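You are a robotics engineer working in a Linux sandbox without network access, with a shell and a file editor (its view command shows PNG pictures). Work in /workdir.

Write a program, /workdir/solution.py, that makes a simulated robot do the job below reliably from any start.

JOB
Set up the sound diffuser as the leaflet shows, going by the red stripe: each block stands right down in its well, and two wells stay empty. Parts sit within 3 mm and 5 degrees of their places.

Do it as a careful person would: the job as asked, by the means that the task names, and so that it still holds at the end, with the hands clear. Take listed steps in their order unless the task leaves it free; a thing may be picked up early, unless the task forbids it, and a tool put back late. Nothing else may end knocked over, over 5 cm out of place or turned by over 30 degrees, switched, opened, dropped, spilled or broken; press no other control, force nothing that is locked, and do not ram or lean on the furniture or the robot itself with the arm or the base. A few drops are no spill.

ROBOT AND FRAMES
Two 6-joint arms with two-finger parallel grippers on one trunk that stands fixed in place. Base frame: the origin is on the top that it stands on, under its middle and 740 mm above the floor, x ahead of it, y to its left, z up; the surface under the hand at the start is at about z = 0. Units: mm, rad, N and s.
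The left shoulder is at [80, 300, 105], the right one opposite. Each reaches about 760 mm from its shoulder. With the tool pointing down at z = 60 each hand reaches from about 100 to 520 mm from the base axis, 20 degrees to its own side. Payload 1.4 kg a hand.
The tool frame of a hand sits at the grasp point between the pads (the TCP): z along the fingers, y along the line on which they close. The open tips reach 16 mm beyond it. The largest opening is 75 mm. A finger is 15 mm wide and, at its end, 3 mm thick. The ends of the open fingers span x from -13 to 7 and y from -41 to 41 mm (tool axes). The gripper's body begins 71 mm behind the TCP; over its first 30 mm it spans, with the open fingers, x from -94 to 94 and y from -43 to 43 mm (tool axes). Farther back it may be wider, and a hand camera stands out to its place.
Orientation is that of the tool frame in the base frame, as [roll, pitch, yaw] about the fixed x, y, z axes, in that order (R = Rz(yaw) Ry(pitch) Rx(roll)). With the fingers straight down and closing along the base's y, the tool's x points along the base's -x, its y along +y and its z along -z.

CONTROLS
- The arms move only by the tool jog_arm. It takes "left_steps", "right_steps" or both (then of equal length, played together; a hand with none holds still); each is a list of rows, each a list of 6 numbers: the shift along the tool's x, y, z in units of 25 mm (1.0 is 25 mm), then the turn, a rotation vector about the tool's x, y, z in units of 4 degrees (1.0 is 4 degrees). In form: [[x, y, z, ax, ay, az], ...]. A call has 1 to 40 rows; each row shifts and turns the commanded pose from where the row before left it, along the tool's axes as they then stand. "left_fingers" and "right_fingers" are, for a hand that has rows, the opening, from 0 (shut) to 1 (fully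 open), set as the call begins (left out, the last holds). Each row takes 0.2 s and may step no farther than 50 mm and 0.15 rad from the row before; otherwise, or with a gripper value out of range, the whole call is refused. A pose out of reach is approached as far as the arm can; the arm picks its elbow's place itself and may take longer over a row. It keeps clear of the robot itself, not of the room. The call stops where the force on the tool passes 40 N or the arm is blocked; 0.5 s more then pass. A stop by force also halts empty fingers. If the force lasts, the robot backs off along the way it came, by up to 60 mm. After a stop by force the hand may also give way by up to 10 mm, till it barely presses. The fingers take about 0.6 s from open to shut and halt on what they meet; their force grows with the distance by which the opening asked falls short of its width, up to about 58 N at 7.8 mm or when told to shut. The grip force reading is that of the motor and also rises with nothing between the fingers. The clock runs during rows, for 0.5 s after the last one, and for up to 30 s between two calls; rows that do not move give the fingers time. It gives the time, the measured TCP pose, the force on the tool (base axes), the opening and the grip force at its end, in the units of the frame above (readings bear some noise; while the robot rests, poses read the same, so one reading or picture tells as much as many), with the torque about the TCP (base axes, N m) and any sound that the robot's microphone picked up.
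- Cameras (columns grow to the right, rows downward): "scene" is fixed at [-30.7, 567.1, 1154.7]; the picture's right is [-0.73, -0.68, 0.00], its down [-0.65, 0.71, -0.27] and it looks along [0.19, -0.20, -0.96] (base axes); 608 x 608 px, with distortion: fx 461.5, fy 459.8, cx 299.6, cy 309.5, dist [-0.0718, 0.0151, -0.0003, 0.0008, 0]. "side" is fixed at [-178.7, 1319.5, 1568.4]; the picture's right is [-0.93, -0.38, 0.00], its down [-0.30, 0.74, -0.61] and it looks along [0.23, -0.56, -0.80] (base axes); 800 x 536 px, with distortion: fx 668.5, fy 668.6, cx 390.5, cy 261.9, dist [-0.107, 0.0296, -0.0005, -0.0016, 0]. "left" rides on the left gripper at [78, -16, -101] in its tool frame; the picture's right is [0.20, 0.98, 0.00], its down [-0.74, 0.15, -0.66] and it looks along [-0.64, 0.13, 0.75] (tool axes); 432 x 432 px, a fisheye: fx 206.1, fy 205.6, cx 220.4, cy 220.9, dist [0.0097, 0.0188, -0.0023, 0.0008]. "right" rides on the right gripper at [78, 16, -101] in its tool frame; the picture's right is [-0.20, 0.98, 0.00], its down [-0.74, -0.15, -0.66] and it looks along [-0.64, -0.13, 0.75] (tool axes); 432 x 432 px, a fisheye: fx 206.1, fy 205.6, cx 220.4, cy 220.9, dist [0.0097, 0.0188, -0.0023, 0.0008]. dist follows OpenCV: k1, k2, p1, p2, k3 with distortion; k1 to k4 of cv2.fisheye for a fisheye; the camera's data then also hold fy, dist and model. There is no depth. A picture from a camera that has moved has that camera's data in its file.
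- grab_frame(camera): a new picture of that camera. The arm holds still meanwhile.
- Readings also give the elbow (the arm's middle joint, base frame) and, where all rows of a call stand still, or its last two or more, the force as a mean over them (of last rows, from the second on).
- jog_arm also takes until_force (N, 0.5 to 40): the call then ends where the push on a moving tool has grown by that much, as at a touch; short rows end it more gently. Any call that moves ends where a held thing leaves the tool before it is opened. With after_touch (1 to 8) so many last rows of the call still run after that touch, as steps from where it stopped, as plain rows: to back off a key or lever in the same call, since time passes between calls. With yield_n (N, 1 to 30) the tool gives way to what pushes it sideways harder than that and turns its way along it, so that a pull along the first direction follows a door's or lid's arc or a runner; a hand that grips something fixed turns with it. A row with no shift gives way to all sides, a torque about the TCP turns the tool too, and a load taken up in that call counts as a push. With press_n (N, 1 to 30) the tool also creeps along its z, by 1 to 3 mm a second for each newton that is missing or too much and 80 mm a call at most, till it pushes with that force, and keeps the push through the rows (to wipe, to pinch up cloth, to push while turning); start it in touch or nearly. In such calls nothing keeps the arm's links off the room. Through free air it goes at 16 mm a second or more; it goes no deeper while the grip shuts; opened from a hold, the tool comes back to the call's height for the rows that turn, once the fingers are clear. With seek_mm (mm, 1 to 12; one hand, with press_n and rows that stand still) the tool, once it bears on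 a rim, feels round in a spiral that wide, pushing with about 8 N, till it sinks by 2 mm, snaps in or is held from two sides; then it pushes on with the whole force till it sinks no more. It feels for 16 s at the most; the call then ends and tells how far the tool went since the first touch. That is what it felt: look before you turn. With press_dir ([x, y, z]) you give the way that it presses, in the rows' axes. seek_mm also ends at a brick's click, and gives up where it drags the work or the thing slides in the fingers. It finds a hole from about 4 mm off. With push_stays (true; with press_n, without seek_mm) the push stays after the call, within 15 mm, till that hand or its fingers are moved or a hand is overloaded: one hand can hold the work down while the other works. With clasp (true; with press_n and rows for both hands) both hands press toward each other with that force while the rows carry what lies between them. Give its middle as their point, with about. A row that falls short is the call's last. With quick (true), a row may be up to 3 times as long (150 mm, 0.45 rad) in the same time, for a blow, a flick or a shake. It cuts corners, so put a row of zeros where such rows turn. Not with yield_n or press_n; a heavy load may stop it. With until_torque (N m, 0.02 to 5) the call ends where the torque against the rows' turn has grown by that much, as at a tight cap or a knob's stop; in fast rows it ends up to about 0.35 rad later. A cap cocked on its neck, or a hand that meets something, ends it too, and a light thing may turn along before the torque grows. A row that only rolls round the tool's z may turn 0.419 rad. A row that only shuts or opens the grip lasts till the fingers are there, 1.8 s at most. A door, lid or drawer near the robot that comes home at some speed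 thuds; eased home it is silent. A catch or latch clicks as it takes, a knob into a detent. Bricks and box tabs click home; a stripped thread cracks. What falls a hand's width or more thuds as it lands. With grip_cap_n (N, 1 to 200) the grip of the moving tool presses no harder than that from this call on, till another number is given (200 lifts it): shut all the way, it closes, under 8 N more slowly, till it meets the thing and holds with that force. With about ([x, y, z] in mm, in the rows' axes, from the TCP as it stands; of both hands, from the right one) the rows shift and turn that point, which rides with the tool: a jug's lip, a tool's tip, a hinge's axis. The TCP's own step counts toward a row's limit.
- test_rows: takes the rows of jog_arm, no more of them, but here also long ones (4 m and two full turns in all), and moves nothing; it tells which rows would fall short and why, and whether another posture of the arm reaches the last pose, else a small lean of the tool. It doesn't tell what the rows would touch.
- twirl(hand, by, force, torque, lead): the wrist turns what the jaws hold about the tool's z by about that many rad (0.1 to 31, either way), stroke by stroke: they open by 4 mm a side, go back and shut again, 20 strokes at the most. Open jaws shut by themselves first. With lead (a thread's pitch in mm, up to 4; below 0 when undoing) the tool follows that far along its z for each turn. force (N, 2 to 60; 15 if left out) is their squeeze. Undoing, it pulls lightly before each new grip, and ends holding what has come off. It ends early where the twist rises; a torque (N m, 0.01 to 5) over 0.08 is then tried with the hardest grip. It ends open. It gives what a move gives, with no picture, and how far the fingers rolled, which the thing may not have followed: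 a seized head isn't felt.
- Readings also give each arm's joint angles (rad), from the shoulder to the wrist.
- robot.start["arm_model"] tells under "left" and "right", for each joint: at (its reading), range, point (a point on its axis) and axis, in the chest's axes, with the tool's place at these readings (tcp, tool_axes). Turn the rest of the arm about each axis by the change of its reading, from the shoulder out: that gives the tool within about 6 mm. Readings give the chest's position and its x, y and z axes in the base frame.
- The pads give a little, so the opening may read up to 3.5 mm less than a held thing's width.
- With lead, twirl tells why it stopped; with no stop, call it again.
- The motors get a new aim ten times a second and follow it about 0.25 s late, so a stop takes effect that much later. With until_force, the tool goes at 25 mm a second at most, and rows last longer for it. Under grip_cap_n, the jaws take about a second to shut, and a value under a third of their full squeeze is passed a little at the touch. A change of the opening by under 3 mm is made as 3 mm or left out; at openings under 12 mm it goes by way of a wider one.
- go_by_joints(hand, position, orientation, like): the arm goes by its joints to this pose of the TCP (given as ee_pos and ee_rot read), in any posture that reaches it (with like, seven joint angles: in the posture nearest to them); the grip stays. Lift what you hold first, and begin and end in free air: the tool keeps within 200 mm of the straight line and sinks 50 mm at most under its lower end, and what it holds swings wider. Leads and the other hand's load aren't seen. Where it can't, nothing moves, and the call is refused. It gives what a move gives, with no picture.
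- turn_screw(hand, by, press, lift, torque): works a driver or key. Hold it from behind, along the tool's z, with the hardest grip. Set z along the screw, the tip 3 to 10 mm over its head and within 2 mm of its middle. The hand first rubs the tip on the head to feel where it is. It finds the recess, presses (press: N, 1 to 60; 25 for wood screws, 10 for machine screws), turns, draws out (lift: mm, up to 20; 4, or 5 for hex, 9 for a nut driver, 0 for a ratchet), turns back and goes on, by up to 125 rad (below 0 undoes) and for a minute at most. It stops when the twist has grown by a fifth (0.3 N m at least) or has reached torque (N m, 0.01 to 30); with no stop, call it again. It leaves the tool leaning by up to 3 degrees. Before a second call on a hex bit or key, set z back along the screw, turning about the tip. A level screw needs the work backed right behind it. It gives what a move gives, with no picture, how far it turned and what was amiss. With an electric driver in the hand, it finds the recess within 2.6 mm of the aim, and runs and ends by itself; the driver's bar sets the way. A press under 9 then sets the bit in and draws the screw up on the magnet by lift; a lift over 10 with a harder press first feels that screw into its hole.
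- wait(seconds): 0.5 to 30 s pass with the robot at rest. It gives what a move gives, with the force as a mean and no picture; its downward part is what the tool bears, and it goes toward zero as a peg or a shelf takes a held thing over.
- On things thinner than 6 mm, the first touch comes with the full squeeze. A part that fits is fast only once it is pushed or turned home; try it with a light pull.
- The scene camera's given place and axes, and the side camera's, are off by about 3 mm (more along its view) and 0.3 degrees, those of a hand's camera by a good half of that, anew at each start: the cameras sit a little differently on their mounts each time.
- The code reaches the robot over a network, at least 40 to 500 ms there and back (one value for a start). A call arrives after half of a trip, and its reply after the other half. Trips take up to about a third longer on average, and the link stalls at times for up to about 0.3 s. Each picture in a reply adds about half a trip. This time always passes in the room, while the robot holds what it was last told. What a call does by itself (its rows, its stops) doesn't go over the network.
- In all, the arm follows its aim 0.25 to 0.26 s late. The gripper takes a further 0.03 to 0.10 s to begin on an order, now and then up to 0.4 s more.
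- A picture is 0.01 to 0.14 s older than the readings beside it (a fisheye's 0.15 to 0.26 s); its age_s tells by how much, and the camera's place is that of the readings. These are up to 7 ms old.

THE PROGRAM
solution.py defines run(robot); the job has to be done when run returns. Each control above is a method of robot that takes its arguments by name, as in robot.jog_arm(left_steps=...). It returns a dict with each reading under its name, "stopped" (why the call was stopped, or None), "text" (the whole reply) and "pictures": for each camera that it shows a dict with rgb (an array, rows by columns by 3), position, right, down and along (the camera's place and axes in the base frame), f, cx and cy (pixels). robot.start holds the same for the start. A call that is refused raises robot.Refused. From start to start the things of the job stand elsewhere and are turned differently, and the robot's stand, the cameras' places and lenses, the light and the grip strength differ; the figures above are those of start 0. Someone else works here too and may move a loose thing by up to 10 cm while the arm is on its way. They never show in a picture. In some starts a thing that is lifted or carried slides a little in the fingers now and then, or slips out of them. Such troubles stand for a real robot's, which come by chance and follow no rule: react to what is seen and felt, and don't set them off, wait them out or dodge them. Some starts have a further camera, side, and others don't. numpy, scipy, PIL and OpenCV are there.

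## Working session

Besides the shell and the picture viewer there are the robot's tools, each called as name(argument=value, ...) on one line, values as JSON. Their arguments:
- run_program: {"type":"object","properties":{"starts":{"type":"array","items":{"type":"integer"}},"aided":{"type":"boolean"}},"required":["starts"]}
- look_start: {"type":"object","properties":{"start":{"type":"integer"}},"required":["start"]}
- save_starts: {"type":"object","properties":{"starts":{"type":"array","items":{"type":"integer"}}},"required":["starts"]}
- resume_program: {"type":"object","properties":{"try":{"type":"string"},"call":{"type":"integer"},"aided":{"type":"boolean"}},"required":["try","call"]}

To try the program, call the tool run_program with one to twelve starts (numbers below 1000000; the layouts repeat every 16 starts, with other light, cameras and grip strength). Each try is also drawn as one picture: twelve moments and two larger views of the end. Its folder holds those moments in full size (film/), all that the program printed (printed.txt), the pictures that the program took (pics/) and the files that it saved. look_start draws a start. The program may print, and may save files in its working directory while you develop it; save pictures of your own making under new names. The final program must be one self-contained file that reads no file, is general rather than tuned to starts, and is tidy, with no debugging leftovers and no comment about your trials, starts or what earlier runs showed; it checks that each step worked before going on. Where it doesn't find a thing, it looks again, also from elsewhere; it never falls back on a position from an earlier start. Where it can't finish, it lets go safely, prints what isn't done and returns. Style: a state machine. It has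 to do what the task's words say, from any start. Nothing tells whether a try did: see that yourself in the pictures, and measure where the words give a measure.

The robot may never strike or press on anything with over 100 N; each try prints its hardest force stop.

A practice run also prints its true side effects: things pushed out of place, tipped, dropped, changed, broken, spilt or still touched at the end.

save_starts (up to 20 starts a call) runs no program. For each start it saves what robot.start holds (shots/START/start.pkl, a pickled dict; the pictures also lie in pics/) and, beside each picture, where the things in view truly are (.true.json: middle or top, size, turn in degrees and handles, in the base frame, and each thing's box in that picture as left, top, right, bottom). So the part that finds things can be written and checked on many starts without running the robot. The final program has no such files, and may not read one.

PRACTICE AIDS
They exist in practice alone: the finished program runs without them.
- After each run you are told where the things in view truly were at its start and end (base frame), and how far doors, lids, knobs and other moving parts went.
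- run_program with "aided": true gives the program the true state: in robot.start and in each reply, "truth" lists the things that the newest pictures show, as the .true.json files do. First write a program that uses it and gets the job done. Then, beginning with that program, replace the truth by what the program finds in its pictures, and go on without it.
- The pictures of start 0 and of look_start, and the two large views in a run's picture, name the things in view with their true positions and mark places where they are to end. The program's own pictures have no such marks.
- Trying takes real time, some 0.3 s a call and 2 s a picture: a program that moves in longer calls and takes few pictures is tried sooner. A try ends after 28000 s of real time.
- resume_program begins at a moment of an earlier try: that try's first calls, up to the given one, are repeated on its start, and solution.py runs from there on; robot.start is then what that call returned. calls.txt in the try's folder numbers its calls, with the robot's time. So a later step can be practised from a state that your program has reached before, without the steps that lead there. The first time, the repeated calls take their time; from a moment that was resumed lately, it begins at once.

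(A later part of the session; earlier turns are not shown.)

View /workdir/v/a.png

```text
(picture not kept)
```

```bash
cd /workdir && ls && ls src dev && wc -l src/*.py && cat dev/build.sh && cat dev/ed.py
```

```text
__pycache__
dev
pics
runs
shots
solution.py
src
start0
v
dev:
base0.py
build.sh
cam0.py
drag.py
drops.py
e1.py
e2.py
e3.py
e4.py
ed.py
hooks.py
jobhooks.py
lib.py
loads.pkl
mont.py
see.py
sum.py
t1.py
t10.py
t11.py
t12.py
t13.py
t14.py
t15.py
t16.py
t17.py
t18.py
t19.py
t2.py
t20.py
t21.py
t22.py
t23.py
t24.py
t25.py
t26.py
t27.py
t28.py
t29.py
t3.py
t30.py
t31.py
t32.py
t33.py
t34.py
t35.py
t36.py
t37.py
t38.py
t4.py
t5.py
t6.py
t7.py
t8.py
t9.py

src:
p0_head.py
p1_view.py
p2_find.py
p3_kin.py
p4_arm.py
p5_plan.py
p6_world.py
p7_job.py
   217 src/p0_head.py
   410 src/p1_view.py
   399 src/p2_find.py
    97 src/p3_kin.py
   162 src/p4_arm.py
   199 src/p5_plan.py
   150 src/p6_world.py
   493 src/p7_job.py
  2127 total
#!/bin/bash
# build.sh [clean]
cd /workdir
cat src/p*.py > solution.py
if [ "$1" != clean ]; then sed '/#JOBHOOKS/r dev/jobhooks.py' dev/hooks.py >> solution.py; fi
python3 -m py_compile solution.py && wc -l solution.py
def sub(f,a,b,c=1):
    import glob
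    f=glob.glob(f'/workdir/src/p{f}_*.py')[0] if isinstance(f,int) else f
    s=open(f).read();assert a in s,(f,a);open(f,'w').write(s.replace(a,b,c))
def cut(f,a,z,b):
    """replace from a up to (not including) z"""
    import glob
    f=glob.glob(f'/workdir/src/p{f}_*.py')[0] if isinstance(f,int) else f
    s=open(f).read();i=s.index(a);j=s.index(z,i+1) if z else len(s);open(f,'w').write(s[:i]+b+s[j:])
```

```bash
cd /workdir && cat src/p7*.py
```

```text
# ---------------------------------------------------------------- the job

class Stuck(Exception):
    """The job can't go on."""


# Where the hand looks at the frame from to calibrate: ahead, left, height, heading and lean.
CALIBRATION_POSES = [(0, 0, 170, 0, 5), (0, -170, 190, 50, 0), (110, 0, 170, 0, 0),
                     (0, 0, 165, -80, -25), (20, 0, 255, 10, 28), (-40, 50, 205, 18, 25),
                     (0, 30, 165, 95, -25), (-50, 200, 190, -45, 0)]
SEARCH_SPOTS = [(radius, bearing * DEG) for radius in (230, 400) for bearing in range(-75, 101, 25)]
GAUGE_STEPS = [(0, 25, 10), (0, -25, 10), (25, 0, 5), (-25, 0, 5)]
CLOSE_UP_POSES = [(20, 110, 195, -35, 0), (0, 0, 195, 0, 0), (20, -110, 195, 35, 0)]
FEELING_STEPS = [(0, 0, 0), (2, 0, 0), (-2, 0, 0), (0, 2, 0), (0, -2, 0), (4, 0, 0), (-4, 0, 0)]
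ABOVE_RIM = RIM_Z + 4 - FLOOR_Z


class Job:
    """The state machine. Each state does one step, checks it and returns the next state."""

    def __init__(self, robot):
        self.robot = robot
        self.arm = Arm(robot, "left")
        self.calibration = self.arm.calibration
        self.planner = Planner(self.calibration)
        self.world = World()
        self.tries = collections.Counter()
        self.readings = []  # of the leaflet
        self.lost = []  # points where something has gone amiss
        self.examined = []  # blocks that have just been seen from several sides
        self.block = self.grasp = None  # the block to be taken, and the tool's pose in it
        self.held = None  # the block in the tool's frame
        self.well = None  # where it is to go; None to set it down on the table
        self.place = self.seat = None  # its pose there, in the base frame and in the diffuser's
        self.misses = 0

    def run(self):
        state = self.withdraw
        while state:
            try:
                state = state()
            except Stuck as trouble:
                print("Stopped:", trouble)
                state = self.give_up

    # -- moving and looking

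    def attempt(self, what, limit):
        key = what, len(self.world.seated)
        self.tries[key] += 1
        if self.tries[key] > limit:
            raise Stuck("could not " + what)

    def load(self):
        return [self.held.at(self.arm.tool @ self.held.pose)] if self.held else []

    def holding(self):
        return SIDE - 6 < self.arm.opening < SIDE + 3

    def pivot(self):
        return foot_of(self.held) if self.held else np.zeros(3)

    def travel(self, joints, high=False):
        """Goes over all that is known to a posture; with high, over any block that may be there."""
        if joints is None:
            return False
        world, cloud = self.world, hand_cloud(self.arm.opening)
        if self.held:
            cloud = np.vstack([cloud, self.held.skin()])
        wary = high or world.missing(self.load())
        bodies = world.bodies() + [UNKNOWN if wary else world.table]
        legs = self.planner.route(self.arm.joints, joints, cloud, self.pivot(), bodies)
        if legs is None or not self.arm.follow(legs, 36):
            return False
        return self.arm.trim()

    def slide(self, goal, pace=12, free=True):
        """Goes straight to a pose, downwards in stages; returns by how much it fell short."""
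        path = self.planner.line(self.arm.joints, goal, self.pivot())
        if path is None:
            return np.inf
        stages = int(max(0, (self.arm.tool - goal)[2, 3]) / 38) + 1
        marks = np.unique(np.linspace(0, len(path) - 1, stages + 1).round().astype(int))
        for first, last in zip(marks, marks[1:]):
            went = self.arm.follow([path[first:last + 1]], pace, 1.2, settle=last == marks[-1])
            if not went or self.arm.short_of(path[last]) > 10:
                break
        short = self.arm.short_of(path[-1])
        if free and short < 6:
            self.arm.trim()
        return short

    def lookout(self, radius, bearing):
        z = 200 if self.held is None else 145 + LENGTH[self.held.kind]
        return self.planner.posture(np.clip(radius + 50, 200, 470), bearing, z)

    def spot_of(self, point):
        return norm((point - self.arm.kin.base)[:2]), self.planner.bearing(point)

    def look(self):
        view = self.arm.look()
        view.measure_light(self.world.bodies())
        return view

    def overview(self):
        """The scene camera's view, put together from pictures with the arm swung to either side."""
        whole, close_views = None, []
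        side = np.sign(self.planner.bearing(self.arm.tool[:3, 3]) + 0.1)
        for bearing in (15 + 60 * side, 15 - 60 * side):
            self.travel(self.lookout(150, bearing * DEG), high=True)
            if self.calibration.sightings:
                close_views.append(self.look())
            view = View(self.robot.grab_frame(camera="scene")["pictures"]["scene"])
            view.mask_balls(self.arm.kin.outline(self.arm.joints))
            whole = whole or view
            fresh = view.usable > whole.usable
            whole.rgb[fresh], whole.usable[fresh] = view.rgb[fresh], 1
        whole.measure_light(self.world.bodies())
        self.world.table = Table(whole, close_views, self.world.bodies())
        return whole

    def views_of(self, spots):
        for spot in spots:
            if self.travel(self.lookout(*spot), high=True):
                yield self.look()

    def views_about(self, point, places):
        """Views from places that are given from a point, facing away from the arm's base."""
        radius, bearing = self.spot_of(point)
        facing = level_pose(*self.arm.kin.base, bearing) @ pose((np.clip(radius, 190, 480), 0, 0))
        for *place, heading, lean in places:
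            tool = facing @ pose(place, tool_axes(heading * DEG, lean * DEG))
            if self.travel(self.planner.eased(tool), high=True):
                yield self.look()

    def views_round(self, point):
        """Ever wider views in search of something that was last seen at a point."""
        yield self.look()
        yield from self.views_of([self.spot_of(point)])
        yield self.overview()
        bearing = self.planner.bearing(point)
        yield from self.views_of(sorted(SEARCH_SPOTS, key=lambda spot: abs(spot[1] - bearing)))

    def suspects(self):
        """Points where a missing block may be, from ever wider views."""
        while self.lost:
            yield self.lost.pop()
        for view in itertools.chain([self.world.table.view], self.views_of(SEARCH_SPOTS)):
            for kind in self.world.missing():
                yield from self.world.stray([view], kind).spots()[:2]

    # -- states: getting ready

    def withdraw(self):
        """Draws both hands in and swings the right arm out of the left one's way."""
        for arm, radius, bearing in ((Arm(self.robot, "right"), 270, -70), (self.arm, 200, 75)):
            planner = Planner(arm.calibration)
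            stops = [arm.joints] + [planner.posture(radius, b * DEG, 200) for b in (0, bearing)]
            if not arm.follow([np.linspace(a, b, 20) for a, b in zip(stops, stops[1:])], 36):
                raise Stuck("could not draw the " + arm.hand + " arm in")
        return self.find_frame

    def find_frame(self):
        """Finds the frame at the start, and again whenever it may have been moved."""
        world = self.world
        if world.frame:
            views = self.views_round(world.frame.centre)
        else:
            views = itertools.chain([self.overview()], self.views_of(SEARCH_SPOTS))
        for view in views:
            if world.find_frame(view, self.load()):
                return self.carry if self.held else self.search if world.plan else self.calibrate
        self.attempt("find the frame", 1)
        return self.find_frame

    def calibrate(self):
        self.attempt("calibrate the arm on the frame", 3)
        world, calibration = self.world, self.calibration
        misfit = 0
        for view in self.views_about(world.frame.centre, CALIBRATION_POSES):
            if world.match_frame(view, [], calibration.doubt(self.arm.joints),
                                 24 if calibration.sightings else 45):
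                misfit = calibration.learn(self.arm.joints, view.pose)
                self.readings.append(read_leaflet(view))
        frame = find_frame(self.overview(), [], [])
        moved = frame is not None and frame.offset(world.frame) > 4
        if len(calibration.sightings) >= 6 and misfit < 4 and not moved:
            return self.read_plan
        calibration.forget()
        world.frame = frame
        return self.calibrate if frame else self.find_frame

    def read_plan(self):
        """Takes the plan once two pictures of the leaflet agree on it."""
        def more_readings():
            for bearing, lean in itertools.product(range(-5, 60, 9), (25, 12)):
                if self.travel(self.planner.posture(210, bearing * DEG, 190, lean * DEG), high=True):
                    yield read_leaflet(self.look())

        plans = []
        for plan, leaflet in itertools.chain(self.readings, more_readings()):
            if plan and plan in plans:
                self.world.plan, self.world.leaflet = plan, leaflet
                return self.survey
            plans.append(plan)
        raise Stuck("could not read the leaflet")

    def survey(self):
        """Finds the trays and the blocks, and looks at each block from close by."""
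        world = self.world
        world.trays = find_trays(world.table.view, world.frame)
        world.take_stock(world.table.view)
        blocks = sorted(world.loose, key=lambda block: -block.centre[1])
        for view in self.views_of(self.spot_of(block.centre) for block in blocks
                                  if not block.seen_close and block in world.loose):
            world.take_stock(view)
        world.table.note_clutter(world.bodies())
        return self.search if world.missing() else self.choose

    def search(self):
        """Looks from several sides where something has gone amiss, then wherever a block may be."""
        self.attempt("find the next block", 10)
        world, tried = self.world, []
        self.overview()
        for point in self.suspects():
            if any(norm((point - other)[:2]) < 70 for other in tried):
                continue
            tried.append(point)
            views = list(self.views_about(point, CLOSE_UP_POSES))
            if world.frame.distance(point * (1, 1, 0)) < 30:
                views = [view for view in views if world.track_frame(view) is not None]
                if not views:
                    self.lost.append(point)
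                    return self.find_frame
                world.check_seats(views, world.seated)
            if views:
                self.examined += world.examine(views, point)
            if not world.missing():
                break
        world.table.note_clutter(world.bodies())
        return self.choose

    # -- states: taking a block

    def wanted(self):
        """The blocks of which one has to be taken next."""
        world = self.world
        return world.astray()[:1] or [block for block in world.loose if block.kind == world.due()]

    def choose(self):
        """Picks the next block of the leaflet's current step, its well and the grasp."""
        world, blocks = self.world, self.wanted()
        if world.due() is None:
            return self.inspect
        if not blocks:
            self.attempt(f"find another {world.due()} block", 1)
            return self.search
        self.attempt(f"set the next {world.due()} block", 20)
        if blocks[0].kind != world.due() or len(world.astray()) > 1:
            return self.rearrange
        wells = world.open_wells(world.due())
        picks, tools = zip(*(self.planner.rate_pick(world, block) for block in blocks))
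        places = self.planner.rate_wells(world, wells, but=blocks[0] if len(blocks) == 1 else None)
        merit = np.array(picks)[:, None] + places
        pairs = zip(*linear_sum_assignment(np.maximum(merit.max(2), -100), maximize=True))
        b, w = max(pairs, key=lambda pair: merit[pair].max())
        if merit[b, w].max() < (-28 if tilt_of(blocks[b].pose) > 10 * DEG else -100):
            return self.rearrange
        self.block, self.well = blocks[b], wells[w]
        self.grasp = inverse(self.block.pose) @ tools[b][merit[b, w].argmax()]
        return self.approach

    def rearrange(self):
        """Picks a block to set down on the table: a wanted one, else one that is in its way."""
        world, blocks = self.world, self.wanted()
        skin = np.vstack([block.skin() for block in blocks])
        gaps = {block: block.distance(skin).min() for block in world.loose if block not in blocks}
        for block in blocks + sorted((b for b in gaps if gaps[b] < 90), key=gaps.get):
            merit, tools = self.planner.rate_pick(world, block)
            if np.isfinite(merit).any():
                merit += np.maximum(self.planner.detours(world, block)[2], -1000)
                self.block, self.well = block, None
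                self.grasp = inverse(block.pose) @ tools[merit.argmax()]
                return self.approach
        raise Stuck(f"the hand can't get at the next {blocks[0].kind} block")

    def approach(self):
        """Goes over the block and makes sure that it is where it is thought to be."""
        world, block = self.world, self.block
        planned = block.pose @ self.grasp
        self.arm.fingers(PICK_OPENING)
        if not self.travel(self.planner.eased(raised(planned, HOVER))):
            return self.missed
        count = len(world.loose)
        blocks = [b for b in world.near(block.centre, 130) if b is block or b not in self.examined]
        fitting, _ = world.confirm([self.look()], blocks)
        if len(world.loose) < count or block not in fitting + self.examined:
            return self.missed
        change = twist_between(planned, block.pose @ self.grasp)
        return self.take if norm(change[:3]) < 7 and norm(change[3:]) < 6 * DEG else self.choose

    def take(self):
        goal = self.block.pose @ self.grasp
        if self.slide(raised(goal, HOVER - 5)) < 5 and self.slide(goal) < 5:
            self.arm.fingers(0)
            if self.holding():
                self.world.loose.remove(self.block)
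                sides = inverse(self.arm.tool) @ self.block.pose @ SYMMETRIES
                self.held = self.block.at(gripped(max(sides, key=lambda T: 3 * T[1, 1] - T[2, 2])))
                self.misses, self.examined = 0, []
                return self.carry
            self.arm.fingers(PICK_OPENING)
        self.slide(raised(goal, HOVER))
        return self.missed

    def missed(self):
        self.planner.failures.append(self.block.pose @ self.grasp)
        self.lost.append(self.block.centre)
        return self.search

    def dropped(self):
        self.lost.append(self.load()[0].centre)
        self.held = None
        self.arm.fingers(PICK_OPENING)
        return self.search

    # -- states: setting a block down

    def target(self, height):
        """The tool's pose with the held block this high over its place."""
        return shifted(self.place @ inverse(self.held.pose), (0, 0, height))

    def bring(self, height):
        arrived = self.travel(self.planner.eased(self.target(height), self.pivot()))
        if not self.holding():
            return self.dropped
        if arrived:
            return self.gauge
        self.planner.failures.append(self.target(0))
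        self.misses += 1
        return self.find_frame

    def carry(self):
        """Brings the block over its well, or over another one that suits the way it is held."""
        self.attempt("set the held block down", 30)
        world = self.world
        if self.well and self.misses < len(FEELING_STEPS):
            for well in [self.well] + world.open_wells(self.held.kind):
                places = world.block_in(well).pose @ SYMMETRIES
                merit = self.planner.rate(places @ inverse(self.held.pose), world.bodies(),
                                          RELEASE_OPENING, world.rise(well))
                if np.isfinite(merit).any():
                    self.place = places[merit.argmax()] @ pose(FEELING_STEPS[self.misses])
                    self.well, self.seat = well, inverse(world.frame.pose) @ self.place
                    return self.bring(world.rise(well))
        return self.park

    def park(self):
        """Brings the block over a free spot of the table, from where it can be taken better."""
        blocks, onward, _ = self.planner.detours(self.world, self.held)
        places = np.reshape([block.pose @ SYMMETRIES for block in blocks], (-1, 4, 4))
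        merit = self.planner.rate(places @ inverse(self.held.pose), self.world.obstacles(),
                                  RELEASE_OPENING, HOVER)
        if not np.isfinite(merit).any():
            raise Stuck("there is no room to set a block down")
        merit += np.repeat(np.maximum(onward, -1000), len(SYMMETRIES))
        self.well, self.place = None, places[merit.argmax()]
        return self.bring(25)

    def aim(self, view):
        """Takes the block's place from where this view has the frame; False if that has gone."""
        frame = self.world.track_frame(view, self.load())
        if frame is not None:
            self.place = frame @ self.seat
        return frame is not None

    def gauge(self):
        """Sees how the block sits in the fingers. Two views have to agree on any slide."""
        opinions, start = [self.held], self.arm.tool
        for step in GAUGE_STEPS:
            view = self.look()
            if not self.holding():
                return self.dropped
            seen = match_load(view, self.held, self.arm.tool, self.world.bodies())
            if self.well and not self.aim(view):
                return self.find_frame
            if min(seen.offset(other) for other in opinions) < 3:
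                break
            opinions.append(seen)
            self.slide(shifted(start, step))
        self.held = seen
        if len(opinions) == 1:
            return self.align if self.well else self.set_down
        self.misses = min(self.misses, 1)
        return self.carry

    def align(self):
        """Steers the block down between its neighbours till it hangs just over its well."""
        for tolerance in np.arange(1.0, 3.5, 0.3):
            off = foot_of(self.load()[0]) - foot_of(self.held.at(self.place))
            if norm(off[:2]) < tolerance and off[2] < ABOVE_RIM + 5:
                return self.insert
            short = self.slide(self.target(off[2] if norm(off[:2]) > 3 else ABOVE_RIM))
            if not self.holding():
                return self.dropped
            if short > 6 or not self.aim(self.look()):
                break
        self.misses += 1
        return self.carry

    def insert(self):
        short = self.slide(self.target(-1.5), pace=5, free=False)
        if not self.holding():
            return self.dropped
        self.misses += 1
        return self.release if short < 6 + self.misses / 2 else self.carry

    def let_go(self):
        self.arm.fingers(RELEASE_OPENING)
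        above, self.held = self.target(30), None
        self.slide(above, pace=16)

    def release(self):
        """Lets go in the well and sees that the block stays right down in it."""
        self.let_go()
        world, view = self.world, self.look()
        world.seated.append(self.well)
        if world.track_frame(view) is not None:
            world.check_seats([view], [self.well])
        if self.well in world.seated:
            return self.choose
        self.lost.append(self.place[:3, 3])
        return self.search

    def set_down(self):
        short = self.slide(self.target(-2), pace=6, free=False)
        if not self.holding():
            return self.dropped
        if short > 12:
            self.planner.failures.append(self.target(0))
            return self.carry
        self.world.loose.append(self.held.at(self.place))
        self.let_go()
        if self.world.confirm([self.look()], self.world.loose[-1:])[0]:
            return self.choose
        self.lost.append(self.place[:3, 3])
        return self.search

    # -- states: the end

    def inspect(self):
        """Looks over the whole diffuser from several sides."""
        self.attempt("check the finished diffuser", 3)
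        world = self.world
        views = [view for view in self.views_about(world.frame.centre, CLOSE_UP_POSES)
                 if world.track_frame(view) is not None]
        if not views:
            return self.find_frame
        world.check_seats(views, world.seated)
        if world.due() is None:
            return self.finish
        self.lost.append(world.frame.centre)
        return self.search

    def give_up(self):
        """Puts a held block back where it came from or, failing that, down where it is."""
        if self.held:
            self.place = self.block.pose @ self.grasp @ self.held.pose
            if not self.travel(self.planner.eased(self.target(25), self.pivot())):
                load = self.load()[0]
                self.place = shifted(load.pose, (0, 0, -load.corners()[:, 2].min()))
            self.slide(self.target(0), pace=6, free=False)
            self.place = self.load()[0].pose
            self.let_go()
        return self.finish

    def finish(self):
        """Takes the hand clear and says how the job stands."""
        world = self.world
        self.travel(self.lookout(200, 80 * DEG), high=True)
        if not world.plan:
            print("Not done: no block has been set.")
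        for row, col in sorted(set(world.plan) - set(world.seated)):
            print(f"Not done: the {world.plan[row, col]} block in row {row + 1} from the stripe,",
                  f"well {col + 1} from the left.")
        if world.plan and world.due() is None:
            print(f"Done: all {len(world.seated)} blocks stand in their wells.")


def run(robot):
    Job(robot).run()
```

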